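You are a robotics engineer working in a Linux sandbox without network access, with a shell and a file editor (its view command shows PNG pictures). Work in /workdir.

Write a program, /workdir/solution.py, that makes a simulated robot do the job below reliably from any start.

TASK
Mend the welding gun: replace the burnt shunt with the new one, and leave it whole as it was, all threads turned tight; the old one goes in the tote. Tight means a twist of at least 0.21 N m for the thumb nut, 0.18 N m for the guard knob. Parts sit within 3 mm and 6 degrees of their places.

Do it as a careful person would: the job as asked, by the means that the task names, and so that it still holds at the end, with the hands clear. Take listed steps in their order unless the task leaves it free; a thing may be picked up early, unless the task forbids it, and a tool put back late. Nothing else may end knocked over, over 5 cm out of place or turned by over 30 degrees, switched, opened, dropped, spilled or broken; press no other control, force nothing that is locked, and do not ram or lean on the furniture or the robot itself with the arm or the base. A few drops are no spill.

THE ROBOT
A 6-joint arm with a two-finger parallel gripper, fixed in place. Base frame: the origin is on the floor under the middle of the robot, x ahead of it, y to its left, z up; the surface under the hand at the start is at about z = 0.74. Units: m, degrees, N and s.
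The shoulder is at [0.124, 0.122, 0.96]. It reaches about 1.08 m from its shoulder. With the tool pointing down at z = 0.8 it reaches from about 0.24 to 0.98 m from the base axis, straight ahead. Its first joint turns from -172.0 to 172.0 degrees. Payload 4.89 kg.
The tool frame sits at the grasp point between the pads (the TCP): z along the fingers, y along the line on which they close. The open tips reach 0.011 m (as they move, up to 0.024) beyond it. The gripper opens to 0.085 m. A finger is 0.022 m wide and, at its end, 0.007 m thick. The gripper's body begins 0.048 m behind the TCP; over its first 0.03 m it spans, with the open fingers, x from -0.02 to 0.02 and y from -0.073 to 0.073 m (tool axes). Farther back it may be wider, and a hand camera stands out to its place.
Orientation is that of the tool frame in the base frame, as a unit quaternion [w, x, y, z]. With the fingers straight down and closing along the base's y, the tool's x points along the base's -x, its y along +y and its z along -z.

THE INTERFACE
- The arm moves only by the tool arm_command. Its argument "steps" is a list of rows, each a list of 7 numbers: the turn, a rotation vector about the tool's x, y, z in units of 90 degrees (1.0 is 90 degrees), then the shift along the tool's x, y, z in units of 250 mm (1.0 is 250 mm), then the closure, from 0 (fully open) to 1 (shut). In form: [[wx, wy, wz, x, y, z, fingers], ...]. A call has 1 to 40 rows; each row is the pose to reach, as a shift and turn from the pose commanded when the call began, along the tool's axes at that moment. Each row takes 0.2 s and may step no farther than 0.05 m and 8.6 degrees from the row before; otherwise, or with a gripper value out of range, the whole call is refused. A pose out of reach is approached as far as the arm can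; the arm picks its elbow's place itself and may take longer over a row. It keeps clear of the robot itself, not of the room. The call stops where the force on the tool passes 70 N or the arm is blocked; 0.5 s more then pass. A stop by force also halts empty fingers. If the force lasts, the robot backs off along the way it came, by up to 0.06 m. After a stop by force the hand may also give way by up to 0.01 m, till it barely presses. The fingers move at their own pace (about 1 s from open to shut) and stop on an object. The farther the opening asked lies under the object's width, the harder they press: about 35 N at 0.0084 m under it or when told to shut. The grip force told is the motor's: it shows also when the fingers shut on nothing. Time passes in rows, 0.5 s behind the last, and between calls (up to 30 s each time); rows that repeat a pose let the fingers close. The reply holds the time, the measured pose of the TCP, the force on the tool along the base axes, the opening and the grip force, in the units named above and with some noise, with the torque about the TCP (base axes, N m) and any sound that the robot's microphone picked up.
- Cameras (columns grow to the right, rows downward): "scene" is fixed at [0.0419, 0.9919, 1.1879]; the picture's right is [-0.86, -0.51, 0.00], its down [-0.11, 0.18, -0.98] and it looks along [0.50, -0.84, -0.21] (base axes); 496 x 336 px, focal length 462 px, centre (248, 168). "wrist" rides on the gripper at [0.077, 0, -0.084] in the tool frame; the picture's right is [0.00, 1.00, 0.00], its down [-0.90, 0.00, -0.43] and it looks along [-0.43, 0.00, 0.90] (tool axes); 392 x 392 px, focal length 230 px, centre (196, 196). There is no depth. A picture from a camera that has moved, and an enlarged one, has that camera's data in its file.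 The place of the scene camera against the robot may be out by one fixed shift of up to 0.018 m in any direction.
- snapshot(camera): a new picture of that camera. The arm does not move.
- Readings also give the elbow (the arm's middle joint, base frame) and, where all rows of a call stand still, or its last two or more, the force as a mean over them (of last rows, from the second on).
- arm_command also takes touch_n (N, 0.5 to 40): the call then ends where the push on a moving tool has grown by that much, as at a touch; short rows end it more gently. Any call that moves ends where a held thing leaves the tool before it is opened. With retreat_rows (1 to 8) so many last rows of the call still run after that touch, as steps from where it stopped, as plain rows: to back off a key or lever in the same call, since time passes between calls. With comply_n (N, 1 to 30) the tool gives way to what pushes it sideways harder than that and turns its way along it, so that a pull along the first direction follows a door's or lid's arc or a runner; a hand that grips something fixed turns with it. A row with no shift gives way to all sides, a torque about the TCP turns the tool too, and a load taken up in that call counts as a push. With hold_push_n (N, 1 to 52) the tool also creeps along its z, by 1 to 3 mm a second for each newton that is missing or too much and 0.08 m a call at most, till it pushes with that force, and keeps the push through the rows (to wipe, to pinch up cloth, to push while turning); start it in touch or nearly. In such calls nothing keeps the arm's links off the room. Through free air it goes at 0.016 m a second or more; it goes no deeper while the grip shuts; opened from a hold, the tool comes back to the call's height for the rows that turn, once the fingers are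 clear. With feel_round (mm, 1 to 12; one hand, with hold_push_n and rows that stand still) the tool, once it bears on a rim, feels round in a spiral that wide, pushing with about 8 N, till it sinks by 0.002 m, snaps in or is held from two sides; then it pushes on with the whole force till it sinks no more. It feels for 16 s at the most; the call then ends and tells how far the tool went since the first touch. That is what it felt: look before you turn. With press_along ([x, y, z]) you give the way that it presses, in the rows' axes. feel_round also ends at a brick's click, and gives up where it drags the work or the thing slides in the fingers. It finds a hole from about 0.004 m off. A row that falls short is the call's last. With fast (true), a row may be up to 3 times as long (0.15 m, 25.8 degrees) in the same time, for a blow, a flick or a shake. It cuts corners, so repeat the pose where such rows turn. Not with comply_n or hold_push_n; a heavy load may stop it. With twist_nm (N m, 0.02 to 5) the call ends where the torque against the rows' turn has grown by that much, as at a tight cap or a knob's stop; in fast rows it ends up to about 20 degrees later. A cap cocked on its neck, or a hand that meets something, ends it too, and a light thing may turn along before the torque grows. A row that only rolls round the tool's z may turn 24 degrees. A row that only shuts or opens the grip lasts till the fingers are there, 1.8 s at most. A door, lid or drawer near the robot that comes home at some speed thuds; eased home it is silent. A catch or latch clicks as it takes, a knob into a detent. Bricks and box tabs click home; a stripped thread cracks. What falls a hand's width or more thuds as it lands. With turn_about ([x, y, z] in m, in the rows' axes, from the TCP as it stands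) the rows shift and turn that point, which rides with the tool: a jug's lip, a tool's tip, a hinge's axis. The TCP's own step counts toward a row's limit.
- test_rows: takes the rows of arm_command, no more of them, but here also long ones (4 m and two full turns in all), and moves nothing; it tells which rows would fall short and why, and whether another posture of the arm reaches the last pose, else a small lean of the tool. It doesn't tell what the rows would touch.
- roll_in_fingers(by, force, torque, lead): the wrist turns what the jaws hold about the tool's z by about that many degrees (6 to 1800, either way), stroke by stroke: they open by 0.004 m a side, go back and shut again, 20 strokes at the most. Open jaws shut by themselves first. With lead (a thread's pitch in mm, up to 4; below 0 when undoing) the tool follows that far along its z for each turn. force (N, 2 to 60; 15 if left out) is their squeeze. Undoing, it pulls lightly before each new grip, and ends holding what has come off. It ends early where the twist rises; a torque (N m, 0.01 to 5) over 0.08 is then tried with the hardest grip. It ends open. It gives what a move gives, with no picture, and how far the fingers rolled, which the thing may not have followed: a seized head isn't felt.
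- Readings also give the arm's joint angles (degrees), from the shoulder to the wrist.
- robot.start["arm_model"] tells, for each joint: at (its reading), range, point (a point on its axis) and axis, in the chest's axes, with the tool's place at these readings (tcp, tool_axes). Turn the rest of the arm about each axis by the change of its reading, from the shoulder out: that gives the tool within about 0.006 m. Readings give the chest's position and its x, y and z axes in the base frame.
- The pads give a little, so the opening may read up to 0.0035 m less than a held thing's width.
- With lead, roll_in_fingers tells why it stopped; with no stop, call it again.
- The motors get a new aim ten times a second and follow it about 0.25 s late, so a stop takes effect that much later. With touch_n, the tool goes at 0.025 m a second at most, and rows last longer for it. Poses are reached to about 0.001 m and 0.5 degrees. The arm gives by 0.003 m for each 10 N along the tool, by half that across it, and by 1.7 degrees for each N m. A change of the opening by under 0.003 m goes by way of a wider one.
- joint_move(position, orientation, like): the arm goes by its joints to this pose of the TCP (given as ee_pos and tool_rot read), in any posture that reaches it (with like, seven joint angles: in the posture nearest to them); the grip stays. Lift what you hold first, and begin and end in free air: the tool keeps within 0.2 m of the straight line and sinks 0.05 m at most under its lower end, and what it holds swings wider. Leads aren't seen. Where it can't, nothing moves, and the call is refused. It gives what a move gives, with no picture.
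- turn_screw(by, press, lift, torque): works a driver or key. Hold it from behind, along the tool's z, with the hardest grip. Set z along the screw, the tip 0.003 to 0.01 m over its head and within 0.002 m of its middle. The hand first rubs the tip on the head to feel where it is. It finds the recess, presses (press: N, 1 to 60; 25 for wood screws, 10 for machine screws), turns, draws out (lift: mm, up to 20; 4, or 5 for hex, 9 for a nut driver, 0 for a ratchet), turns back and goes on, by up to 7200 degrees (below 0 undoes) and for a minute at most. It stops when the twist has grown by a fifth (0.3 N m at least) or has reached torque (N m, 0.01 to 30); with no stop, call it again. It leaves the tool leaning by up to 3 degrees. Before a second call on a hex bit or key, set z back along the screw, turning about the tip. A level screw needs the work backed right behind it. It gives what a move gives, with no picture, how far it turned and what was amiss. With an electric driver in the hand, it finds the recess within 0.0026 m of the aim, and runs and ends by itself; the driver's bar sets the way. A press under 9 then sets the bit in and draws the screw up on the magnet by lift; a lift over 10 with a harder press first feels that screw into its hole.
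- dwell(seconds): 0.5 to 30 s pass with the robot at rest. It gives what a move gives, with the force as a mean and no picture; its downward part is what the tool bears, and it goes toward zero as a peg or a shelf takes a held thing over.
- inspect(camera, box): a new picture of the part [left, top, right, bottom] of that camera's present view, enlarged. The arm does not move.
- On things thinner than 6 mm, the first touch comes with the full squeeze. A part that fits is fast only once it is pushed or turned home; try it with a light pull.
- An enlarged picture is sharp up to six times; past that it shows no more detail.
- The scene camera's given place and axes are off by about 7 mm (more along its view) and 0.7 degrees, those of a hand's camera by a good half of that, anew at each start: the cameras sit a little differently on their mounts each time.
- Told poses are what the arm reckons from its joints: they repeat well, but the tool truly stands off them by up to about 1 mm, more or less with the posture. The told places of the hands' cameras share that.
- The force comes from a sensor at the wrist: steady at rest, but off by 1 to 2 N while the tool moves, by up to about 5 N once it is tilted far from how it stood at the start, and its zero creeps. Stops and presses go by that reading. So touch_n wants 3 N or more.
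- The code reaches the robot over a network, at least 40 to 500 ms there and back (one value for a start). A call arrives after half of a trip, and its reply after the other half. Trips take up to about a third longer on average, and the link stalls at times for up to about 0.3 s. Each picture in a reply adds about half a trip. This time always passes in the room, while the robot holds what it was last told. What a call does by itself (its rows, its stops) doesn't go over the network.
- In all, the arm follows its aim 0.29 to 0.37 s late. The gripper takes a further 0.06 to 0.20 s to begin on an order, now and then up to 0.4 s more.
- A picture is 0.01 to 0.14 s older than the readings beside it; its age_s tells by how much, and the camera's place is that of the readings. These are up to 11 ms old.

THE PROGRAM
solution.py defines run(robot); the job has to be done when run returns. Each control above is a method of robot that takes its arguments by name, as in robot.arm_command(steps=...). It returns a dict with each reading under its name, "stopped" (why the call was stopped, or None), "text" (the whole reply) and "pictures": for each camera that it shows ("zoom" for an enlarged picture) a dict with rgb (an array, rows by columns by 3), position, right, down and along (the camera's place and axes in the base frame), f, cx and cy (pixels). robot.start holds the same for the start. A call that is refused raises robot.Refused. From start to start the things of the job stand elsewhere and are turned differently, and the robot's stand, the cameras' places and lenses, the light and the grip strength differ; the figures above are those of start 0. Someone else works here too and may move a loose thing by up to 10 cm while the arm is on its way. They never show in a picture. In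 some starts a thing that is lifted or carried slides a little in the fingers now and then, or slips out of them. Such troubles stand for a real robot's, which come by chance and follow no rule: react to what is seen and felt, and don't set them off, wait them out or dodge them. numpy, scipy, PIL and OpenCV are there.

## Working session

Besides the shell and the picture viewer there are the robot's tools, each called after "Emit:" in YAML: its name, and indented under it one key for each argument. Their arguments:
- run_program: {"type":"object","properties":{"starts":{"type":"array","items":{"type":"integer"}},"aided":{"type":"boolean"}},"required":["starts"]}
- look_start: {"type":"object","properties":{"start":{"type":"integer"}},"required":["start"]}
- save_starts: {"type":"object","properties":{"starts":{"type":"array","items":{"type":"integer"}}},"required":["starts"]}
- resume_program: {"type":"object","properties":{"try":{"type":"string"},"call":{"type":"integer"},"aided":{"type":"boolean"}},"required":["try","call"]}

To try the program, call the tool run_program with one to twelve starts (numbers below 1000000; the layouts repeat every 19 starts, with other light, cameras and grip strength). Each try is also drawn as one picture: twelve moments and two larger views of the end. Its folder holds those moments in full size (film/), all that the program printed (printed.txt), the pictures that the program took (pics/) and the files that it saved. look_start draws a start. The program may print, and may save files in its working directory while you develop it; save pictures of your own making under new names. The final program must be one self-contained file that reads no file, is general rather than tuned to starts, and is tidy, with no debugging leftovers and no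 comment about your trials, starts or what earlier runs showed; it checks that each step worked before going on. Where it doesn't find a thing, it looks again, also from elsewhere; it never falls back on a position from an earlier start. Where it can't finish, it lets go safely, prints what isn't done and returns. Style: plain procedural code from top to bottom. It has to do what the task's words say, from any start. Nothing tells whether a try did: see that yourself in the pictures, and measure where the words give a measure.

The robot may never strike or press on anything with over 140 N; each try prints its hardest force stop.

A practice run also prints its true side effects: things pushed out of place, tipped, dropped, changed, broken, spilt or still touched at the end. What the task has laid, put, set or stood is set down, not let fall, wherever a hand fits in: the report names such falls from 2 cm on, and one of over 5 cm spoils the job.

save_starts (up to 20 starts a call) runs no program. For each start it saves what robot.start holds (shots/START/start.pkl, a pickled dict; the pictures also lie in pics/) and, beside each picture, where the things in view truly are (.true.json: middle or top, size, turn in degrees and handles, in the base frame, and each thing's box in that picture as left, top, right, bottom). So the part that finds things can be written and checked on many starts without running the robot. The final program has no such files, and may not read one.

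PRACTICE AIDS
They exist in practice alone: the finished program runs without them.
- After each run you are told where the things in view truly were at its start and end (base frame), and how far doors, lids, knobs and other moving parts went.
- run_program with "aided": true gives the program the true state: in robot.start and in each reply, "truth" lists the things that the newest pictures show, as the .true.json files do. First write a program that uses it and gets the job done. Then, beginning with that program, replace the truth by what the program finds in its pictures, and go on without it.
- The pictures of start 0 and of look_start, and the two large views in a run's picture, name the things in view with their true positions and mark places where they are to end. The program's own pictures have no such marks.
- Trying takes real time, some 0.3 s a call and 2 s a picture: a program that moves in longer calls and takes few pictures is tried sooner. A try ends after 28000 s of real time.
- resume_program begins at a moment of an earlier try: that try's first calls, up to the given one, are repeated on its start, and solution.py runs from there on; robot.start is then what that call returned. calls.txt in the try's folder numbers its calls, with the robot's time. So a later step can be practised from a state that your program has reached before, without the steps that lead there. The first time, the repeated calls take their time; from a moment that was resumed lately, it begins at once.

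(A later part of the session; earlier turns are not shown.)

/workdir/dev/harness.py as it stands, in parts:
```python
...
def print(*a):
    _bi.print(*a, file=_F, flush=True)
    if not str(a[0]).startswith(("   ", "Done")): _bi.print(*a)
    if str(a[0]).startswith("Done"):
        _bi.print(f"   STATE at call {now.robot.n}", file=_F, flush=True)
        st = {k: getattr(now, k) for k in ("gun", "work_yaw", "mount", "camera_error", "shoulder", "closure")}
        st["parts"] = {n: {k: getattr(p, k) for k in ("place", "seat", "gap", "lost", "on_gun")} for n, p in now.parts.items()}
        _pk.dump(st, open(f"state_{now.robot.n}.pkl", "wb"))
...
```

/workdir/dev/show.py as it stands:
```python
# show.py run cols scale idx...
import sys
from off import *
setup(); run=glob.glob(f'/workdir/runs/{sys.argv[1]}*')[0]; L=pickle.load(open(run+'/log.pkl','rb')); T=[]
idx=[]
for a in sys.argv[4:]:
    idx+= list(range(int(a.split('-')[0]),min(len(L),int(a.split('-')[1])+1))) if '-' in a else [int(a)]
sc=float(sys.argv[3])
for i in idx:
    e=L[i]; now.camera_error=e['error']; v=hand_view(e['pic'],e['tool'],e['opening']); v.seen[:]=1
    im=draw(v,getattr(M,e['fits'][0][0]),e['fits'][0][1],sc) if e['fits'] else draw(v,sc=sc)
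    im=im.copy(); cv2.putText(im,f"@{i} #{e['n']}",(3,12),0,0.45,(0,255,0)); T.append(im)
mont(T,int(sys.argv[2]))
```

```bash
cd /workdir; python - <<'EOF'
import re,glob,numpy as np,collections
S=collections.Counter(); ok=[]
for f in sorted(glob.glob('runs/0[23]*/log.txt')):
    for l in open(f):
        m=re.match(r'\s+#(\d+) t\d+ \w+ .*?p\[(.*?)\] h([-\d.]+) tl([\d.]+)',l)
        if not m: continue
        p=np.array(eval(m[2])); r=np.hypot(p[0]-0.06,p[1]); b=np.degrees(np.arctan2(p[1],p[0]-0.06))
        if 'out of reach' in l:
            why=re.search(r'\(row \d+: (.*?);',l)
            S[f.split('/')[1],why[1][:40] if why else l[-100:],round(r,2),round(b,-1),round(p[2],1),round(float(m[3]),-1),round(float(m[4]),-1)]+=1
        elif r<0.3: ok.append((round(r,2),round(b,-1),round(p[2],1),round(float(m[3]),-1)))
for k,v in S.items(): print(k,v)
print(sorted(set(ok))[:60])
EOF
```

```text
('029_start7', "the arm would meet the robot's body", np.float64(0.32), np.float64(-80.0), np.float64(1.1), 110.0, 0.0) 1
('029_start7', "the arm would meet the robot's body", np.float64(0.56), np.float64(-100.0), np.float64(1.1), 90.0, 0.0) 3
('029_start7', "the arm would meet the robot's body", np.float64(0.29), np.float64(-90.0), np.float64(1.1), 110.0, 0.0) 3
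('031_start8', "the arm would meet the robot's body", np.float64(0.39), np.float64(80.0), np.float64(1.0), -140.0, 0.0) 7
('031_start8', "the arm would meet the robot's body", np.float64(0.39), np.float64(80.0), np.float64(1.1), -130.0, 0.0) 15
('031_start8', "the arm would meet the robot's body", np.float64(0.39), np.float64(60.0), np.float64(1.1), -130.0, 0.0) 3
('031_start8', "the arm would meet the robot's body", np.float64(0.4), np.float64(80.0), np.float64(1.1), -140.0, 0.0) 1
('035_start14', "the arm would meet the robot's body", np.float64(0.39), np.float64(90.0), np.float64(1.0), -140.0, 0.0) 8
('035_start14', "the arm would meet the robot's body", np.float64(0.39), np.float64(90.0), np.float64(1.1), -140.0, 0.0) 5
('035_start2', "the arm would meet the robot's body", np.float64(0.38), np.float64(60.0), np.float64(1.1), -140.0, 0.0) 14
('035_start2', "the arm would meet the robot's body", np.float64(0.39), np.float64(60.0), np.float64(1.1), -140.0, 0.0) 1
('035_start2', "the arm would meet the robot's body", np.float64(0.38), np.float64(60.0), np.float64(1.1), -130.0, 0.0) 3
('035_start2', "the arm would meet the robot's body", np.float64(0.39), np.float64(70.0), np.float64(1.1), 0.0, 0.0) 3
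('035_start2', "the arm would meet the robot's body", np.float64(0.4), np.float64(100.0), np.float64(1.0), -140.0, 0.0) 5
('035_start2', "the arm would meet the robot's body", np.float64(0.39), np.float64(90.0), np.float64(1.0), -140.0, 0.0) 4
('035_start2', "the arm would meet the robot's body", np.float64(0.39), np.float64(90.0), np.float64(1.1), -140.0, 0.0) 10
('035_start2', "the arm would meet the robot's body", np.float64(0.41), np.float64(100.0), np.float64(1.0), -130.0, 0.0) 3
('035_start2', "the arm would meet the robot's body", np.float64(0.4), np.float64(100.0), np.float64(1.0), -130.0, 0.0) 5
('035_start2', "the arm would meet the robot's body", np.float64(0.39), np.float64(90.0), np.float64(1.0), -130.0, 0.0) 8
('035_start2', "the arm would meet the robot's body", np.float64(0.39), np.float64(90.0), np.float64(1.1), -130.0, 0.0) 3
('036_start19', "the arm would meet the robot's body", np.float64(0.19), np.float64(-10.0), np.float64(1.0), 180.0, 0.0) 2
('036_start19', "the arm would meet the robot's body", np.float64(0.21), np.float64(70.0), np.float64(1.0), 180.0, 0.0) 2
('036_start19', "the arm would meet the robot's body", np.float64(0.17), np.float64(60.0), np.float64(1.0), 180.0, 0.0) 2
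('036_start19', "the arm would meet the robot's body", np.float64(0.15), np.float64(60.0), np.float64(1.0), 180.0, 0.0) 12
('036_start19', "the arm would meet the robot's body", np.float64(0.16), np.float64(30.0), np.float64(1.0), 180.0, 0.0) 4
('036_start19', "the arm would meet the robot's body", np.float64(0.18), np.float64(20.0), np.float64(1.0), 180.0, 0.0) 4
('036_start20', "the arm would meet the robot's body", np.float64(0.39), np.float64(70.0), np.float64(1.0), -90.0, 0.0) 3
('036_start20', "the arm would meet the robot's body", np.float64(0.37), np.float64(80.0), np.float64(1.0), -80.0, 0.0) 3
('036_start20', "the arm would meet the robot's body", np.float64(0.2), np.float64(10.0), np.float64(1.0), -140.0, 0.0) 6
('036_start20', "the arm would meet the robot's body", np.float64(0.2), np.float64(10.0), np.float64(1.0), -130.0, 0.0) 4
('036_start20', "the arm would meet the robot's body", np.float64(0.19), np.float64(30.0), np.float64(1.0), -140.0, 0.0) 2
('036_start20', "the arm would meet the robot's body", np.float64(0.18), np.float64(-0.0), np.float64(1.0), -140.0, 0.0) 6
('036_start20', "the arm would meet the robot's body", np.float64(0.2), np.float64(-10.0), np.float64(1.0), -140.0, 0.0) 1
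('036_start20', "the arm would meet the robot's body", np.float64(0.19), np.float64(-10.0), np.float64(1.0), -140.0, 0.0) 1
('036_start21', "the arm would meet the robot's body", np.float64(0.57), np.float64(80.0), np.float64(1.1), 0.0, 60.0) 15
('036_start21', "the arm would meet the robot's body", np.float64(0.38), np.float64(70.0), np.float64(1.1), -140.0, 0.0) 7
('036_start21', "the arm would meet the robot's body", np.float64(0.39), np.float64(70.0), np.float64(1.1), -70.0, 0.0) 1
('036_start21', "the arm would meet the robot's body", np.float64(0.39), np.float64(60.0), np.float64(1.1), -130.0, 0.0) 1
('036_start21', "the arm would meet the robot's body", np.float64(0.39), np.float64(60.0), np.float64(1.1), -140.0, 0.0) 3
('036_start21', "the arm would meet the robot's body", np.float64(0.39), np.float64(70.0), np.float64(1.1), -140.0, 0.0) 8
('036_start21', "the arm would meet the robot's body", np.float64(0.35), np.float64(60.0), np.float64(1.0), -140.0, 0.0) 1
('036_start21', "the arm would meet the robot's body", np.float64(0.36), np.float64(60.0), np.float64(1.0), -140.0, 0.0) 3
('036_start23', "the arm would meet the robot's body", np.float64(0.18), np.float64(20.0), np.float64(1.0), -180.0, 0.0) 2
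('036_start23', "the arm would meet the robot's body", np.float64(0.19), np.float64(-30.0), np.float64(1.0), -180.0, 0.0) 1
('036_start23', "the arm would meet the robot's body", np.float64(0.17), np.float64(-0.0), np.float64(1.0), 180.0, 0.0) 16
('036_start23', "the arm would meet the robot's body", np.float64(0.2), np.float64(-30.0), np.float64(1.0), -180.0, 0.0) 4
('036_start24', "the arm would meet the robot's body", np.float64(0.37), np.float64(60.0), np.float64(1.0), -130.0, 0.0) 1
('036_start24', "the arm would meet the robot's body", np.float64(0.39), np.float64(70.0), np.float64(1.1), -140.0, 0.0) 2
('036_start24', "the arm would meet the robot's body", np.float64(0.39), np.float64(70.0), np.float64(1.1), -130.0, 0.0) 2
('036_start24', "the arm would meet the robot's body", np.float64(0.29), np.float64(60.0), np.float64(1.1), -140.0, 0.0) 12
('036_start24', "the arm would meet the robot's body", np.float64(0.36), np.float64(60.0), np.float64(1.1), -140.0, 0.0) 42
('036_start24', "the arm would meet the robot's body", np.float64(0.35), np.float64(60.0), np.float64(1.1), -140.0, 0.0) 1
('036_start24', "the arm would meet the robot's body", np.float64(0.25), np.float64(60.0), np.float64(1.1), -140.0, 0.0) 4
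('036_start24', "the arm would meet the robot's body", np.float64(0.26), np.float64(60.0), np.float64(1.1), -140.0, 0.0) 294
('036_start25', "the arm would meet the robot's body", np.float64(0.17), np.float64(-50.0), np.float64(1.0), 180.0, 0.0) 8
('036_start25', "the arm would meet the robot's body", np.float64(0.17), np.float64(-40.0), np.float64(1.0), -180.0, 0.0) 4
('036_start25', "the arm would meet the robot's body", np.float64(0.19), np.float64(-0.0), np.float64(1.0), 180.0, 0.0) 2
('036_start25', "the arm would meet the robot's body", np.float64(0.16), np.float64(-40.0), np.float64(1.0), 180.0, 0.0) 4
('036_start27', "the arm would meet the robot's body", np.float64(0.38), np.float64(70.0), np.float64(1.0), -140.0, 0.0) 4
('036_start28', "the arm would meet the robot's body", np.float64(0.36), np.float64(60.0), np.float64(1.0), -130.0, 0.0) 8
('036_start28', "the arm would meet the robot's body", np.float64(0.19), np.float64(30.0), np.float64(1.0), -140.0, 0.0) 4
('036_start28', "the arm would meet the robot's body", np.float64(0.37), np.float64(60.0), np.float64(1.0), -140.0, 0.0) 4
('036_start28', "the arm would meet the robot's body", np.float64(0.19), np.float64(20.0), np.float64(1.0), -130.0, 0.0) 5
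('036_start28', "the arm would meet the robot's body", np.float64(0.37), np.float64(60.0), np.float64(1.0), -130.0, 0.0) 4
('036_start28', "the arm would meet the robot's body", np.float64(0.2), np.float64(20.0), np.float64(1.0), -140.0, 0.0) 4
('036_start28', "the arm would meet the robot's body", np.float64(0.33), np.float64(60.0), np.float64(1.1), -140.0, 0.0) 8
('036_start29', "the arm would meet the robot's body", np.float64(0.16), np.float64(-40.0), np.float64(1.0), 140.0, 0.0) 12
('036_start29', "the arm would meet the robot's body", np.float64(0.16), np.float64(-40.0), np.float64(1.0), 130.0, 0.0) 4
('036_start30', "the arm would meet the robot's body", np.float64(0.36), np.float64(60.0), np.float64(1.1), -130.0, 0.0) 4
('036_start30', "the arm would meet the robot's body", np.float64(0.36), np.float64(60.0), np.float64(1.1), -140.0, 0.0) 12
[(np.float64(0.16), np.float64(-40.0), np.float64(1.1), 140.0), (np.float64(0.17), np.float64(-0.0), np.float64(1.1), 180.0), (np.float64(0.17), np.float64(10.0), np.float64(1.0), 180.0), (np.float64(0.17), np.float64(30.0), np.float64(1.1), -140.0), (np.float64(0.17), np.float64(60.0), np.float64(1.0), 180.0), (np.float64(0.18), np.float64(-40.0), np.float64(1.0), 140.0), (np.float64(0.18), np.float64(-40.0), np.float64(1.1), 140.0), (np.float64(0.18), np.float64(-0.0), np.float64(1.0), -140.0), (np.float64(0.18), np.float64(10.0), np.float64(1.0), -180.0), (np.float64(0.18), np.float64(10.0), np.float64(1.0), 180.0), (np.float64(0.18), np.float64(20.0), np.float64(1.0), -180.0), (np.float64(0.18), np.float64(20.0), np.float64(1.0), 180.0), (np.float64(0.18), np.float64(20.0), np.float64(1.1), 180.0), (np.float64(0.18), np.float64(30.0), np.float64(1.0), -140.0), (np.float64(0.18), np.float64(30.0), np.float64(1.1), -130.0),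 (np.float64(0.18), np.float64(50.0), np.float64(1.0), -180.0), (np.float64(0.18), np.float64(50.0), np.float64(1.0), 180.0), (np.float64(0.18), np.float64(60.0), np.float64(1.0), -180.0), (np.float64(0.19), np.float64(-30.0), np.float64(1.0), -180.0), (np.float64(0.19), np.float64(-10.0), np.float64(1.0), 180.0), (np.float64(0.19), np.float64(-0.0), np.float64(1.0), 180.0), (np.float64(0.19), np.float64(20.0), np.float64(1.1), -130.0), (np.float64(0.19), np.float64(30.0), np.float64(1.0), -140.0), (np.float64(0.19), np.float64(30.0), np.float64(1.1), -140.0), (np.float64(0.19), np.float64(70.0), np.float64(1.0), -140.0), (np.float64(0.19), np.float64(70.0), np.float64(1.0), -130.0), (np.float64(0.2), np.float64(0.0), np.float64(1.0), -140.0), (np.float64(0.2), np.float64(10.0), np.float64(1.0), -140.0), (np.float64(0.2), np.float64(10.0), np.float64(1.1), -140.0), (np.float64(0.2), np.float64(10.0), np.float64(1.1), -130.0), (np.float64(0.2), np.float64(20.0), np.float64(1.0), -130.0), (np.float64(0.2), np.float64(20.0), np.float64(1.1), -130.0), (np.float64(0.2), np.float64(30.0), np.float64(1.0), -180.0), (np.float64(0.2), np.float64(30.0), np.float64(1.0), 180.0), (np.float64(0.2), np.float64(50.0), np.float64(1.0), -140.0), (np.float64(0.2), np.float64(50.0), np.float64(1.0), -130.0), (np.float64(0.2), np.float64(50.0), np.float64(1.1), -140.0), (np.float64(0.21), np.float64(-40.0), np.float64(1.0), -180.0), (np.float64(0.21), np.float64(-40.0), np.float64(1.0), 180.0), (np.float64(0.21), np.float64(-40.0), np.float64(1.1), -180.0), (np.float64(0.21), np.float64(-40.0), np.float64(1.1), 180.0), (np.float64(0.21), np.float64(-30.0), np.float64(1.0), 130.0), (np.float64(0.21), np.float64(0.0), np.float64(1.0), -140.0), (np.float64(0.21), np.float64(0.0), np.float64(1.0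), -130.0), (np.float64(0.21), np.float64(30.0), np.float64(1.0), -140.0), (np.float64(0.21), np.float64(30.0), np.float64(1.1), -140.0), (np.float64(0.22), np.float64(-50.0), np.float64(1.0), 130.0), (np.float64(0.22), np.float64(-50.0), np.float64(1.0), 140.0), (np.float64(0.22), np.float64(-40.0), np.float64(1.0), -180.0), (np.float64(0.22), np.float64(-40.0), np.float64(1.0), 180.0), (np.float64(0.23), np.float64(0.0), np.float64(1.0), -180.0), (np.float64(0.23), np.float64(0.0), np.float64(1.0), 180.0), (np.float64(0.23), np.float64(0.0), np.float64(1.1), 180.0), (np.float64(0.23), np.float64(20.0), np.float64(1.0), -140.0), (np.float64(0.23), np.float64(30.0), np.float64(1.0), -180.0), (np.float64(0.23), np.float64(30.0), np.float64(1.0), -140.0), (np.float64(0.23), np.float64(50.0), np.float64(1.0), -140.0), (np.float64(0.23), np.float64(50.0), np.float64(1.0), -130.0), (np.float64(0.24), np.float64(20.0), np.float64(1.0), -140.0), (np.float64(0.24), np.float64(30.0), np.float64(1.0), -140.0)]
```

```bash
cd /workdir; for s in 20 23; do n=$(grep -n "the hand met something" runs/036_start$s/log.txt | head -1 | cut -d: -f1); sed -n "$((n-16)),$((n+3))p" runs/036_start$s/log.txt | cut -c1-240; echo; grep -n "LOCATE\|FETCH\|Trying\|RESULT\|DROP" runs/036_start$s/log.txt | cut -c1-200; done
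```

```text
   #565 t1185 arm_3  p[0.4624, 0.4533, 0.9576] h-135.3 tl0.3 j7 -9.1 F[-0.39, -0.21, -0.18] Tz-0.1 o0.048 
   #566 t1186 arm_3  p[0.4993, 0.4435, 0.9584] h-134.8 tl0.2 j7 -12.2 F[-0.35, -0.34, -0.42] Tz-0.09 o0.048 
   #567 t1188 arm_3  p[0.4993, 0.4435, 0.9585] h-134.8 tl0.1 j7 -12.2 F[-0.83, -0.87, 0.2] Tz-0.09 o0.048 
   @111 knob OK r0.025 free=True score0.87 sup0.99 vis1.00 merit1.86 next0.00 at[0.4614, 0.4075, 0.7473] h-135.1 tl0.9 err([-0.6, -0.5, -2.7], -87.1, 0)
   #569 t1190 arm_6  p[0.4997, 0.4426, 1.0888] h-134.8 tl0.1 j7 -12.3 F[-0.28, -0.59, -0.13] Tz-0.08 o0.048 
   #570 t1192 arm_6  p[0.417, 0.5556, 1.0887] h-135.3 tl0.3 j7 0.9 F[-0.94, 0.19, -0.22] Tz-0.06 o0.048 
   #571 t1194 arm_3  p[0.417, 0.5553, 1.0892] h-135.4 tl0.4 j7 0.9 F[-0.53, -0.37, -0.17] Tz-0.08 o0.048 
   #573 t1196 arm_5  p[0.4148, 0.4426, 1.0881] h-134.8 tl0.2 j7 -7.6 F[-0.16, -1.11, -0.74] Tz-0.08 o0.048 
   #574 t1198 arm_3  p[0.4157, 0.4429, 1.0879] h-135.4 tl0.2 j7 -7.1 F[-0.23, -0.1, -0.42] Tz-0.07 o0.048 
   #576 t1200 arm_5  p[0.528, 0.4434, 1.0887] h-134.8 tl0.2 j7 -13.8 F[-0.25, -0.17, -0.19] Tz-0.06 o0.048 
   #577 t1201 arm_3  p[0.5279, 0.4436, 1.0887] h-135.3 tl0.3 j7 -13.1 F[-0.68, 0.21, -0.01] Tz-0.07 o0.048 
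   #579 t1203 arm_5  p[0.5261, 0.3313, 1.0878] h-135.3 tl0.3 j7 -22.9 F[0.04, -0.64, -0.28] Tz-0.06 o0.048 
   #580 t1205 arm_3  p[0.5261, 0.3314, 1.0888] h-134.8 tl0.4 j7 -23.4 F[-0.04, -0.25, -0.11] Tz-0.08 o0.048 
   #582 t1209 arm_14  p[0.4617, 0.4077, 1.0885] h-45.2 tl0.3 j7 -102.9 F[0.49, -0.7, -0.51] Tz-0.07 o0.048 
   #583 t1218 arm_40 {'touch_n': 8} p[0.462, 0.4074, 0.8987] h-45.2 tl0.3 j7 -102.9 F[0.15, -0.7, 0.1] Tz-0.07 o0.048 
   #584 t1222 arm_22 {'touch_n': 8} p[0.4621, 0.4075, 0.8179] h-45.2 tl0.3 j7 -102.9 F[0.3, 0.1, 1.7] Tz-0.07 o0.048 stopped in row 20: TOUCH
Trying again: the hand met something on its way.
   #585 t1224 arm_5  p[0.4616, 0.4073, 0.9127] h-45.2 tl0.3 j7 -102.8 F[-0.38, -0.35, -0.45] Tz-0.06 o0.048 
   #586 t1227 arm_7  p[0.462, 0.4065, 1.088] h-45.2 tl0.3 j7 -102.9 F[-0.65, -0.39, 0.12] Tz-0.09 o0.048 
   #587 t1230 arm_14  p[0.4162, 0.5552, 1.0891] h-134.8 tl0.1 j7 0.4 F[0.33, 0.1, -0.68] Tz-0.09 o0.048 

228:DROP new shunt at [ 0.002 -0.006  0.151] tilt 0
245:   LOCATE new shunt ([-0.001, 0.037, 0.091], [7.0, 4.0, 178.0]) TRUE [([0.002, 0.031, 0.057], 178, 170)] t 578.3
255:   FETCH new shunt merit 0.0016 ease 0.0042 tcp [-0.002, 0.031, 0.104] h 90 up [0.5, 0.06, -0.86] w 0.062 awk 17 stance up [0.47, 0.0, -0.88]
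292:Trying again: the new shunt is not found standing level.
307:   LOCATE new shunt ([-0.001, 0.037, 0.091], [7.0, 3.0, 178.0]) TRUE [([0.002, 0.031, 0.057], 178, 170)] t 710.9
317:   FETCH new shunt merit -0.0004 ease 0.0034 tcp [-0.002, 0.027, 0.103] h -91 up [-0.24, -0.06, -0.97] w 0.062 awk 13 stance up [-0.21, 0.0, -0.98]
350:Trying again: the new shunt is not found standing level.
365:   LOCATE new shunt ([-0.002, 0.029, 0.057], [167.0, 0.0, 1.0]) TRUE [([0.002, 0.031, 0.057], 178, 170)] t 836.1
375:   FETCH new shunt merit -0.0331 ease -0.0076 tcp [-0.025, 0.035, 0.087] h -176 up [-0.24, -0.22, -0.95] w 0.05 awk 180 stance up [0.0, 0.0, -1.0]
411:Trying again: the new shunt is not found standing level.
427:   LOCATE new shunt ([-0.009, 0.03, 0.057], [169.0, 3.0, -2.0]) TRUE [([0.002, 0.031, 0.057], 178, 170)] t 956.1
437:   FETCH new shunt merit -0.0417 ease -0.0143 tcp [0.032, 0.034, 0.085] h 179 up [0.0, -0.18, -0.98] w 0.05 awk 180 stance up [0.0, 0.0, -1.0]
472:RESULT FAIL new shunt the new shunt is not found standing level
494:DROP knob at [-0.012 -0.056  0.151] tilt 0
510:   LOCATE knob ([-0.045, -0.088, 0.022], [0.0, 0.0, -180.0]) TRUE [([-0.044, -0.088, 0.022], -94, 0)] t 1122.1
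520:   FETCH knob merit -0.0107 ease -0.0094 tcp [-0.045, -0.088, 0.038] h -180 up [0.0, 0.0, -1.0] w 0.048 awk 10 stance up [0.0, 0.0, -1.0]
551:Trying again: the hand met something on its way.
565:Trying again: the hand met something on its way.
579:Trying again: the hand met something on its way.
593:RESULT FAIL knob the hand met something on its way
615:DROP guard at [-0.047  0.025  0.15 ] tilt 0
631:   LOCATE guard ([-0.077, 0.033, 0.09], [-22.0, -25.0, 5.0]) TRUE [([-0.072, 0.035, 0.092], -3, 30)] t 1414.0
640:   FETCH guard merit 0.0074 ease 0.0099 tcp [-0.134, 0.033, 0.076] h 180 up [-0.23, -0.34, -0.91] w 0.074 awk 11 stance up [0.07, 0.0, -1.0]
672:   LOCATE guard ([-0.266, 0.145, 0.016], [0.0, 0.0, -121.0]) TRUE [([-0.265, 0.146, 0.017], 59, 0)] t 1527.3
689:RESULT ok guard dt 182 true tilt 0
771:   LOCATE front nut ([-0.19, -0.252, 0.014], [86.0, 0.0, -3.0]) TRUE [([-0.189, -0.251, 0.015], -92, 90), ([0.065, 0.0, 0.096], 0, 0)] t 1746.0
781:   FETCH front nut merit 0.0059 ease 0.0098 tcp [-0.19, -0.262, 0.022] h 87 up [0.87, -0.0, -0.5] w 0.0474 awk 15 stance up [-0.28, 0.0, -0.96]
810:   LOCATE front nut ([-0.192, -0.116, 0.009], [0.0, 0.0, 180.0]) TRUE [([-0.192, -0.116, 0.01], 12, 0), ([0.065, 0.0, 0.096], 0, 0)] t 1854.0
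826:RESULT ok front nut dt 250 true tilt 0
859:DROP front washer at [-0.288 -0.238  0.07 ] tilt 71
922:   LOCATE front washer ([0.103, -0.037, 0.111], [62.0, 0.0, 90.0]) TRUE [([-0.277, -0.213, 0.016], 173, 90)] t 2099.0
932:   FETCH front washer merit 0.0053 ease 0.0099 tcp [0.103, -0.034, 0.125] h 173 up [0.0, -0.23, -0.97] w 0.049 awk 36 stance up [-0.59, 0.0, -0.81]
1018:Trying again: the front washer is not found standing level.
1077:   LOCATE front washer ([0.108, -0.035, 0.101], [62.0, 0.0, 90.0]) TRUE [([-0.277, -0.213, 0.016], 173, 90)] t 2384.1
1087:   FETCH front washer merit -0.0029 ease 0.0082 tcp [0.103, -0.038, 0.116] h 97 up [0.23, 0.48, -0.85] w 0.027999999999999997 awk 72 stance up [0.0, -0.41, -0.91]
1176:Trying again: the front washer is not found standing level.
1238:   LOCATE front washer ([0.115, -0.053, 0.089], [62.0, 0.0, 91.0]) TRUE [([-0.277, -0.213, 0.016], 173, 90)] t 2687.2
1246:   FETCH front washer merit -0.0044 ease 0.0005 tcp [0.115, -0.053, 0.101] h -179 up [0.0, -0.0, -1.0] w 0.049 awk 38 stance up [-0.59, 0.0, -0.81]
1338:Trying again: the front washer is not found standing level.
1398:   LOCATE front washer ([0.118, -0.045, 0.082], [61.0, 0.0, 90.0]) TRUE [([-0.277, -0.213, 0.016], 173, 90)] t 2984.4
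1408:   FETCH front washer merit -0.0198 ease -0.0069 tcp [0.114, -0.051, 0.103] h 2 up [0.45, -0.44, -0.78] w 0.049 awk 43 stance up [0.87, 0.0, -0.5]
1500:RESULT FAIL front washer the front washer is not found standing level
   #946 t1773 arm_4  p[0.5678, 0.0849, 0.9499] h-180.0 tl0.3 j7 -5.7 F[-0.37, 0.46, -0.54] Tz0.01 o0.0477 
   #947 t1774 arm_3  p[0.5677, 0.085, 0.95] h-180.0 tl0.3 j7 -5.6 F[-0.41, 0.24, -0.72] Tz0.01 o0.0477 
   #949 t1776 arm_3  p[0.5674, 0.0849, 0.9603] h-180.0 tl0.3 j7 -5.6 F[-0.41, 0.42, -0.63] Tz0.02 o0.048 
   #950 t1777 arm_3  p[0.5578, 0.1111, 0.9605] h-180.0 tl0.2 j7 -2.7 F[-0.49, 0.61, -0.6] Tz0.02 o0.0477 
   #951 t1778 arm_3  p[0.5579, 0.111, 0.9605] h-180.0 tl0.2 j7 -2.7 F[-0.3, 0.18, -0.66] Tz0.02 o0.0477 
   @217 front nut OK r0.025 free=True score0.97 sup0.85 vis1.00 merit1.82 next0.00 at[0.507, 0.1103, 0.7427] h-180.0 tl4.2 err([-2.0, 0.3, -7.3], -18.0, 180)
   #953 t1781 arm_6  p[0.5584, 0.1117, 1.0903] h-180.0 tl0.2 j7 -2.6 F[-0.72, 0.53, -0.13] Tz0.0 o0.048 
   #954 t1782 arm_5  p[0.5757, 0.2104, 1.0893] h180.0 tl0.3 j7 8.5 F[-0.07, 0.9, -0.43] Tz0.02 o0.0477 
   #955 t1784 arm_3  p[0.5757, 0.2102, 1.0903] h180.0 tl0.5 j7 8.3 F[-0.31, 0.52, -0.74] Tz0.02 o0.0477 
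   #957 t1786 arm_5  p[0.4962, 0.1403, 1.0905] h180.0 tl0.3 j7 0.9 F[-0.66, -0.07, -0.86] Tz0.03 o0.0477 
   #958 t1787 arm_3  p[0.4956, 0.1398, 1.0902] h180.0 tl0.0 j7 0.8 F[0.0, 0.51, -0.59] Tz0.01 o0.0477 
   #960 t1789 arm_5  p[0.5765, 0.07, 1.0906] h180.0 tl0.0 j7 -7.2 F[0.04, 0.17, -0.4] Tz0.02 o0.0477 
   #962 t1791 arm_5  p[0.4955, 0.0002, 1.0904] h180.0 tl0.1 j7 -17.9 F[-0.78, -0.02, -0.68] Tz0.02 o0.0477 
   #964 t1794 arm_10  p[0.5066, 0.1108, 1.0905] h120.5 tl0.2 j7 56.6 F[-0.11, 0.74, -0.56] Tz0.03 o0.0477 
   #965 t1803 arm_40 {'touch_n': 8} p[0.5063, 0.1098, 0.9035] h120.0 tl0.1 j7 56.9 F[-0.23, 0.38, -0.41] Tz0.03 o0.0477 
   #966 t1807 arm_25 {'touch_n': 8} p[0.5068, 0.1099, 0.8373] h120.0 tl0.2 j7 56.9 F[-0.4, 0.4, -0.4] Tz0.02 o0.0477 stopped in row 16: TOUCH
Trying again: the hand met something on its way.
   #967 t1808 arm_4  p[0.5065, 0.1099, 0.9144] h120.0 tl0.1 j7 56.9 F[-0.94, 0.45, -0.29] Tz0.02 o0.048 
   #968 t1810 arm_7  p[0.5068, 0.1098, 1.0899] h120.0 tl0.1 j7 56.9 F[-0.74, 0.49, -0.07] Tz0.01 o0.048 
   #969 t1813 arm_10  p[0.5764, 0.2103, 1.09] h-179.9 tl0.3 j7 8.2 F[-0.3, 0.56, -0.64] Tz0.02 o0.0477 

230:DROP guard at [-0.223 -0.197  0.15 ] tilt 58
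249:   LOCATE guard ([-0.158, -0.21, 0.016], [0.0, 0.0, 156.0]) TRUE [([-0.157, -0.21, 0.016], -24, 0)] t 556.7
259:   FETCH guard merit 0.0081 ease 0.0099 tcp [-0.186, -0.198, 0.028] h 156 up [0.0, 0.0, -1.0] w 0.074 awk 10 stance up [0.0, 0.0, -1.0]
287:   LOCATE guard ([-0.13, -0.321, 0.016], [0.0, 0.0, 120.0]) TRUE [([-0.13, -0.321, 0.016], -60, 0)] t 662.8
300:RESULT ok guard dt 171 true tilt 0
332:DROP knob at [-0.253 -0.1    0.086] tilt 85
393:   LOCATE knob None TRUE [([-0.165, -0.045, 0.016], -50, 90)] t 885.1
483:Trying again: the knob is not found standing level.
542:   LOCATE knob None TRUE [([-0.165, -0.045, 0.016], -50, 90)] t 1114.9
608:Trying again: the fingers shut to 0 mm, which is not the knob.
630:   LOCATE knob ([-0.178, -0.0, 0.065], [0.0, 0.0, 180.0]) TRUE [([-0.165, -0.045, 0.016], -50, 90)] t 1263.9
648:Trying again: the fingers shut to 0 mm, which is not the knob.
670:   LOCATE knob ([-0.178, 0.0, 0.065], [0.0, 0.0, 180.0]) TRUE [([-0.165, -0.045, 0.016], -50, 90)] t 1333.7
688:RESULT FAIL knob the fingers shut to 0 mm, which is not the knob
711:DROP guard at [-0.069 -0.168  0.15 ] tilt 0
728:   LOCATE guard ([-0.099, -0.388, 0.017], [-180.0, 0.0, -168.0]) TRUE [([-0.103, -0.385, 0.016], -167, 180)] t 1450.2
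738:   FETCH guard merit -0.0031 ease 0.0092 tcp [-0.167, -0.404, 0.024] h 13 up [0.87, 0.0, -0.5] w 0.074 awk 75 stance up [-0.87, 0.0, -0.5]
772:   LOCATE guard ([-0.143, -0.272, 0.016], [0.0, 0.0, 104.0]) TRUE [([-0.143, -0.272, 0.016], -76, 0)] t 1574.0
788:RESULT ok guard dt 191 true tilt 0
818:DROP front nut at [-0.042 -0.015  0.106] tilt 0
834:   LOCATE front nut ([-0.102, 0.01, 0.009], [0.0, 0.0, -180.0]) TRUE [([-0.099, 0.01, 0.019], 22, 180)] t 1712.9
844:   FETCH front nut merit -0.0228 ease -0.0176 tcp [-0.104, 0.01, 0.027] h -180 up [-0.24, 0.0, -0.97] w 0.0474 awk 11 stance up [-0.07, 0.0, -1.0]
876:Trying again: the hand met something on its way.
890:Trying again: the hand met something on its way.
903:Trying again: the hand met something on its way.
918:RESULT FAIL front nut the hand met something on its way
937:Trying again: the fingers met something beside the front washer.
961:   LOCATE front washer ([-0.17, -0.0, 0.005], [0.0, 0.0, 180.0]) TRUE [([-0.169, 0.0, 0.005], -30, 0)] t 1987.6
971:   FETCH front washer merit -0.0185 ease -0.005 tcp [-0.167, -0.013, 0.024] h 105 up [0.87, 0.0, -0.5] w 0.049 awk 23 stance up [0.79, 0.0, -0.62]
1001:   LOCATE front washer ([-0.251, -0.001, 0.005], [0.0, 0.0, 180.0]) TRUE [([-0.25, -0.001, 0.005], 157, 0), ([0.066, 0.0, 0.081], 0, 0)] t 2093.5
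1028:DROP front washer at [-0.102 -0.001  0.105] tilt 0
1044:   LOCATE front washer ([-0.163, 0.007, 0.005], [0.0, 0.0, 180.0]) TRUE [([-0.162, 0.007, 0.005], 112, 0)] t 2170.8
1055:   FETCH front washer merit -0.032 ease -0.0236 tcp [-0.163, 0.014, 0.024] h -90 up [0.87, 0.0, -0.5] w 0.049 awk 23 stance up [0.79, 0.0, -0.62]
1091:RESULT ok front washer dt 125 true tilt 0
1122:DROP front washer at [-0.296  0.182  0.072] tilt 74
1141:   LOCATE front washer ([-0.267, 0.208, 0.005], [0.0, 0.0, 180.0]) TRUE [([-0.267, 0.207, 0.005], -46, 180)] t 2377.0
1164:RESULT ok front washer dt 72 true tilt 180
```

```bash
cd /workdir; sed -n "520,534p;375,386p;437,448p" runs/036_start20/log.txt | cut -c1-230; echo; sed -n "844,856p" runs/036_start23/log.txt | cut -c1-230; grep CAL runs/036_start20/log.txt runs/036_start23/log.txt | cut -c1-200; cd dev; python show.py 036_start20 4 1.2 109-112
```

```text
   FETCH new shunt merit -0.0331 ease -0.0076 tcp [-0.025, 0.035, 0.087] h -176 up [-0.24, -0.22, -0.95] w 0.05 awk 180 stance up [0.0, 0.0, -1.0]
   #395 t858 arm_1  p[0.3957, 0.3726, 1.089] h-134.6 tl0.4 j7 -13.0 F[0.18, -0.36, -0.46] Tz-0.03 o0.0506 
   #396 t860 arm_6  p[0.3786, 0.5174, 1.0884] h-131.7 tl18.9 j7 2.8 F[0.7, 0.29, -0.11] Tz-0.03 o0.0506 
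   #397 t869 arm_40 {'touch_n': 8} p[0.3794, 0.5176, 0.8992] h-131.2 tl18.8 j7 2.2 F[0.85, -0.86, -0.54] Tz0.01 o0.0506 
   #398 t872 arm_6 {'touch_n': 8} p[0.3788, 0.5183, 0.8835] h-131.2 tl18.6 j7 2.3 F[0.24, -0.48, -0.63] Tz0.01 o0.0506 
   #399 t875 arm_32 {'touch_n': 4} p[0.3822, 0.5141, 0.8604] h-131.2 tl18.6 j7 1.8 F[0.0, -0.7, 0.2] Tz-0.06 o0.0506 stopped in row 15: TOUCH
   #400 t877 arm_3  p[0.3821, 0.5152, 0.8626] h-131.2 tl18.6 j7 1.8 F[0.95, -0.4, -0.08] Tz-0.05 o0.0506 
   #401 t878 arm_1  p[0.3821, 0.5151, 0.8626] h-131.2 tl18.6 j7 1.8 F[1.04, -0.13, -0.01] Tz-0.05 o0.0506 
   #402 t880 arm_7  p[0.3785, 0.5173, 0.8833] h-131.7 tl18.5 j7 2.8 F[0.53, -0.94, -0.54] Tz-0.02 o0.0506 
   #403 t882 arm_4  p[0.3788, 0.5173, 0.9483] h-131.7 tl18.7 j7 2.7 F[0.28, -0.67, -0.4] Tz-0.02 o0.0506 
   #404 t883 arm_3  p[0.3788, 0.5173, 0.9482] h-131.7 tl18.6 j7 2.7 F[0.55, -0.28, -0.75] Tz-0.04 o0.0506 
   #405 t885 arm_5  p[0.4362, 0.4985, 0.9496] h-135.1 tl0.1 j7 -4.4 F[-0.87, -0.45, -0.61] Tz-0.09 o0.0506 
   FETCH new shunt merit -0.0417 ease -0.0143 tcp [0.032, 0.034, 0.085] h 179 up [0.0, -0.18, -0.98] w 0.05 awk 180 stance up [0.0, 0.0, -1.0]
   #460 t978 arm_1  p[0.3932, 0.3712, 1.0882] h-135.4 tl0.1 j7 -12.1 F[0.48, -0.2, -0.92] Tz-0.07 o0.0506 
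   #461 t981 arm_7  p[0.4217, 0.5566, 1.0882] h-136.4 tl10.6 j7 5.7 F[0.72, 0.34, -0.02] Tz-0.07 o0.0506 
   #462 t990 arm_40 {'touch_n': 8} p[0.4218, 0.5567, 0.9024] h-136.4 tl10.6 j7 5.7 F[0.62, -0.42, -0.18] Tz-0.06 o0.0506 
   #463 t992 arm_7 {'touch_n': 8} p[0.4223, 0.5573, 0.8821] h-136.4 tl10.6 j7 5.7 F[0.4, 0.15, -0.21] Tz-0.06 o0.0506 
   #464 t996 arm_32 {'touch_n': 4} p[0.4257, 0.5522, 0.8528] h-136.4 tl10.5 j7 5.1 F[-0.6, 0.2, 0.4] Tz-0.04 o0.0506 stopped in row 18: TOUCH
   #465 t998 arm_3  p[0.4257, 0.553, 0.8543] h-136.4 tl10.6 j7 5.3 F[-0.48, -0.68, -0.26] Tz-0.05 o0.0506 
   #466 t999 arm_1  p[0.4257, 0.553, 0.8543] h-136.4 tl10.6 j7 5.3 F[-0.61, -0.87, -0.28] Tz-0.06 o0.0506 
   #467 t1001 arm_8  p[0.4223, 0.5568, 0.8822] h-136.4 tl10.6 j7 5.7 F[0.14, -0.49, -0.39] Tz-0.05 o0.0506 
   #468 t1003 arm_4  p[0.4211, 0.5567, 0.9492] h-136.4 tl10.6 j7 5.8 F[-0.13, -0.5, -0.33] Tz-0.09 o0.0506 
   #469 t1005 arm_4  p[0.4369, 0.4989, 0.9481] h-135.0 tl0.5 j7 -4.3 F[-0.24, -0.24, -0.96] Tz-0.07 o0.0506 
   #470 t1006 arm_3  p[0.4372, 0.4978, 0.9481] h-134.9 tl0.2 j7 -4.7 F[0.15, -0.1, -0.59] Tz-0.09 o0.0506 
   FETCH knob merit -0.0107 ease -0.0094 tcp [-0.045, -0.088, 0.038] h -180 up [0.0, 0.0, -1.0] w 0.048 awk 10 stance up [0.0, 0.0, -1.0]
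   #550 t1142 arm_1  p[0.4819, 0.241, 1.088] h-135.3 tl0.2 j7 -31.0 F[0.07, 0.01, -0.72] Tz-0.07 o0.0483 
   #551 t1144 arm_7  p[0.4601, 0.4071, 1.0883] h-134.8 tl0.3 j7 -13.3 F[0.07, 0.11, -0.35] Tz-0.08 o0.0483 
   #552 t1153 arm_40 {'touch_n': 8} p[0.4608, 0.4073, 0.9006] h-135.1 tl0.3 j7 -13.0 F[-0.27, -0.43, -0.44] Tz-0.07 o0.0483 
   #553 t1157 arm_15 {'touch_n': 8} p[0.461, 0.4067, 0.8367] h-135.1 tl0.3 j7 -13.1 F[-0.45, -0.3, 0.08] Tz-0.06 o0.0483 
   #554 t1165 arm_33 {'touch_n': 4} p[0.4619, 0.4067, 0.7768] h-135.1 tl0.2 j7 -13.0 F[-0.11, -0.48, -0.38] Tz-0.08 o0.0483 
   #555 t1166 arm_1  p[0.462, 0.4071, 0.7772] h-135.2 tl0.3 j7 -13.0 F[-0.31, 0.19, 1.5] Tz-0.07 o0.0323 
   #556 t1169 arm_38 {'touch_n': 15} p[0.4621, 0.4069, 0.7914] h-135.2 tl0.2 j7 -13.0 F[0.4, -0.2, -0.8] Tz-0.06 o0.0323 stopped in row 7: TOUCH
   #557 t1170 arm_4  p[0.4621, 0.4069, 0.7915] h-135.2 tl0.2 j7 -13.0 F[0.3, -0.51, -0.62] Tz-0.05 o0.0323 
   #558 t1172 arm_6 {'touch_n': 15} p[0.4618, 0.4069, 0.7774] h-135.2 tl0.2 j7 -12.9 F[0.29, 0.07, 0.25] Tz-0.07 o0.0323 
   #559 t1174 arm_1  p[0.4616, 0.4068, 0.7772] h-135.2 tl0.2 j7 -12.9 F[-0.26, -0.2, -0.38] Tz-0.06 o0.048 
   #560 t1178 arm_14  p[0.4602, 0.4074, 0.8364] h-134.7 tl0.5 j7 -13.1 F[-0.16, -0.32, -0.46] Tz-0.1 o0.048 
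   #561 t1180 arm_5  p[0.4605, 0.4071, 0.9486] h-134.7 tl0.5 j7 -13.2 F[-0.08, -0.97, 0.2] Tz-0.08 o0.048 
   #562 t1181 arm_4  p[0.4625, 0.4536, 0.9487] h-135.3 tl0.4 j7 -9.2 F[0.04, -0.19, -0.48] Tz-0.05 o0.048 
   #563 t1183 arm_3  p[0.4624, 0.4535, 0.9488] h-135.3 tl0.3 j7 -9.1 F[0.11, -0.3, -0.26] Tz-0.06 o0.048 

   FETCH front nut merit -0.0228 ease -0.0176 tcp [-0.104, 0.01, 0.027] h -180 up [-0.24, 0.0, -0.97] w 0.0474 awk 11 stance up [-0.07, 0.0, -1.0]
   #931 t1731 arm_1  p[0.4338, -0.1401, 1.0896] h180.0 tl0.2 j7 -40.3 F[-0.19, 0.37, -0.48] Tz0.02 o0.0477 
   #932 t1734 arm_9  p[0.5051, 0.1094, 1.0893] h179.8 tl13.7 j7 -3.3 F[-1.16, 0.53, -0.33] Tz0.05 o0.0477 
   #933 t1743 arm_40 {'touch_n': 8} p[0.5064, 0.1096, 0.9013] h-179.7 tl14.0 j7 -3.7 F[-1.6, 0.15, -0.18] Tz0.05 o0.0477 
   #934 t1747 arm_17 {'touch_n': 8} p[0.5054, 0.1099, 0.8275] h-179.8 tl14.3 j7 -3.8 F[-1.49, 0.22, -0.04] Tz0.04 o0.0477 
   #935 t1754 arm_33 {'touch_n': 4} p[0.5043, 0.1099, 0.7721] h179.8 tl14.3 j7 -3.3 F[-2.0, 0.4, 0.5] Tz0.03 o0.0477 stopped in row 31: TOUCH
   #936 t1755 arm_3  p[0.5045, 0.1099, 0.774] h179.6 tl14.3 j7 -3.3 F[-1.87, 0.3, -0.45] Tz0.03 o0.0477 
   #937 t1756 arm_1  p[0.5043, 0.1103, 0.7743] h179.8 tl14.0 j7 -3.2 F[-2.12, 0.55, 0.24] Tz0.06 o0.0288 
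   #938 t1758 arm_40 {'touch_n': 15} p[0.5042, 0.1098, 0.7895] h-179.9 tl13.6 j7 -3.5 F[-2.0, 0.2, -0.4] Tz0.04 o0.0285 stopped in row 7: TOUCH
   #939 t1760 arm_4  p[0.5047, 0.1102, 0.7889] h180.0 tl13.8 j7 -3.6 F[-1.6, 0.15, -0.82] Tz0.03 o0.0285 
   #940 t1762 arm_6 {'touch_n': 15} p[0.5049, 0.1099, 0.781] h179.6 tl14.9 j7 -3.1 F[-4.5, 2.29, 14.69] Tz0.04 o0.0285 stopped in row 6: TOUCH
   #941 t1763 arm_4  p[0.5049, 0.1099, 0.781] h179.6 tl14.9 j7 -3.0 F[-1.7, 0.3, 0.75] Tz0.03 o0.0285 
   #942 t1765 arm_1  p[0.5049, 0.1099, 0.781] h179.6 tl14.9 j7 -3.0 F[-1.83, 0.39, 0.21] Tz0.04 o0.048 
runs/036_start20/log.txt:   CAL [ 2.5 -1.8  0.3] [ 0.22  0.35 -0.19] gun [0.4308 0.5016 0.7385] 44.89 ([-0.2, -0.4, -1.5], -0.1, 0)
runs/036_start23/log.txt:   CAL [ 2.   2.1 -1.1] [-0.09  0.07  0.09] gun [0.6094 0.0996 0.7402] 0.02 ([-0.6, -0.4, 0.2], 0.0, 0)
```

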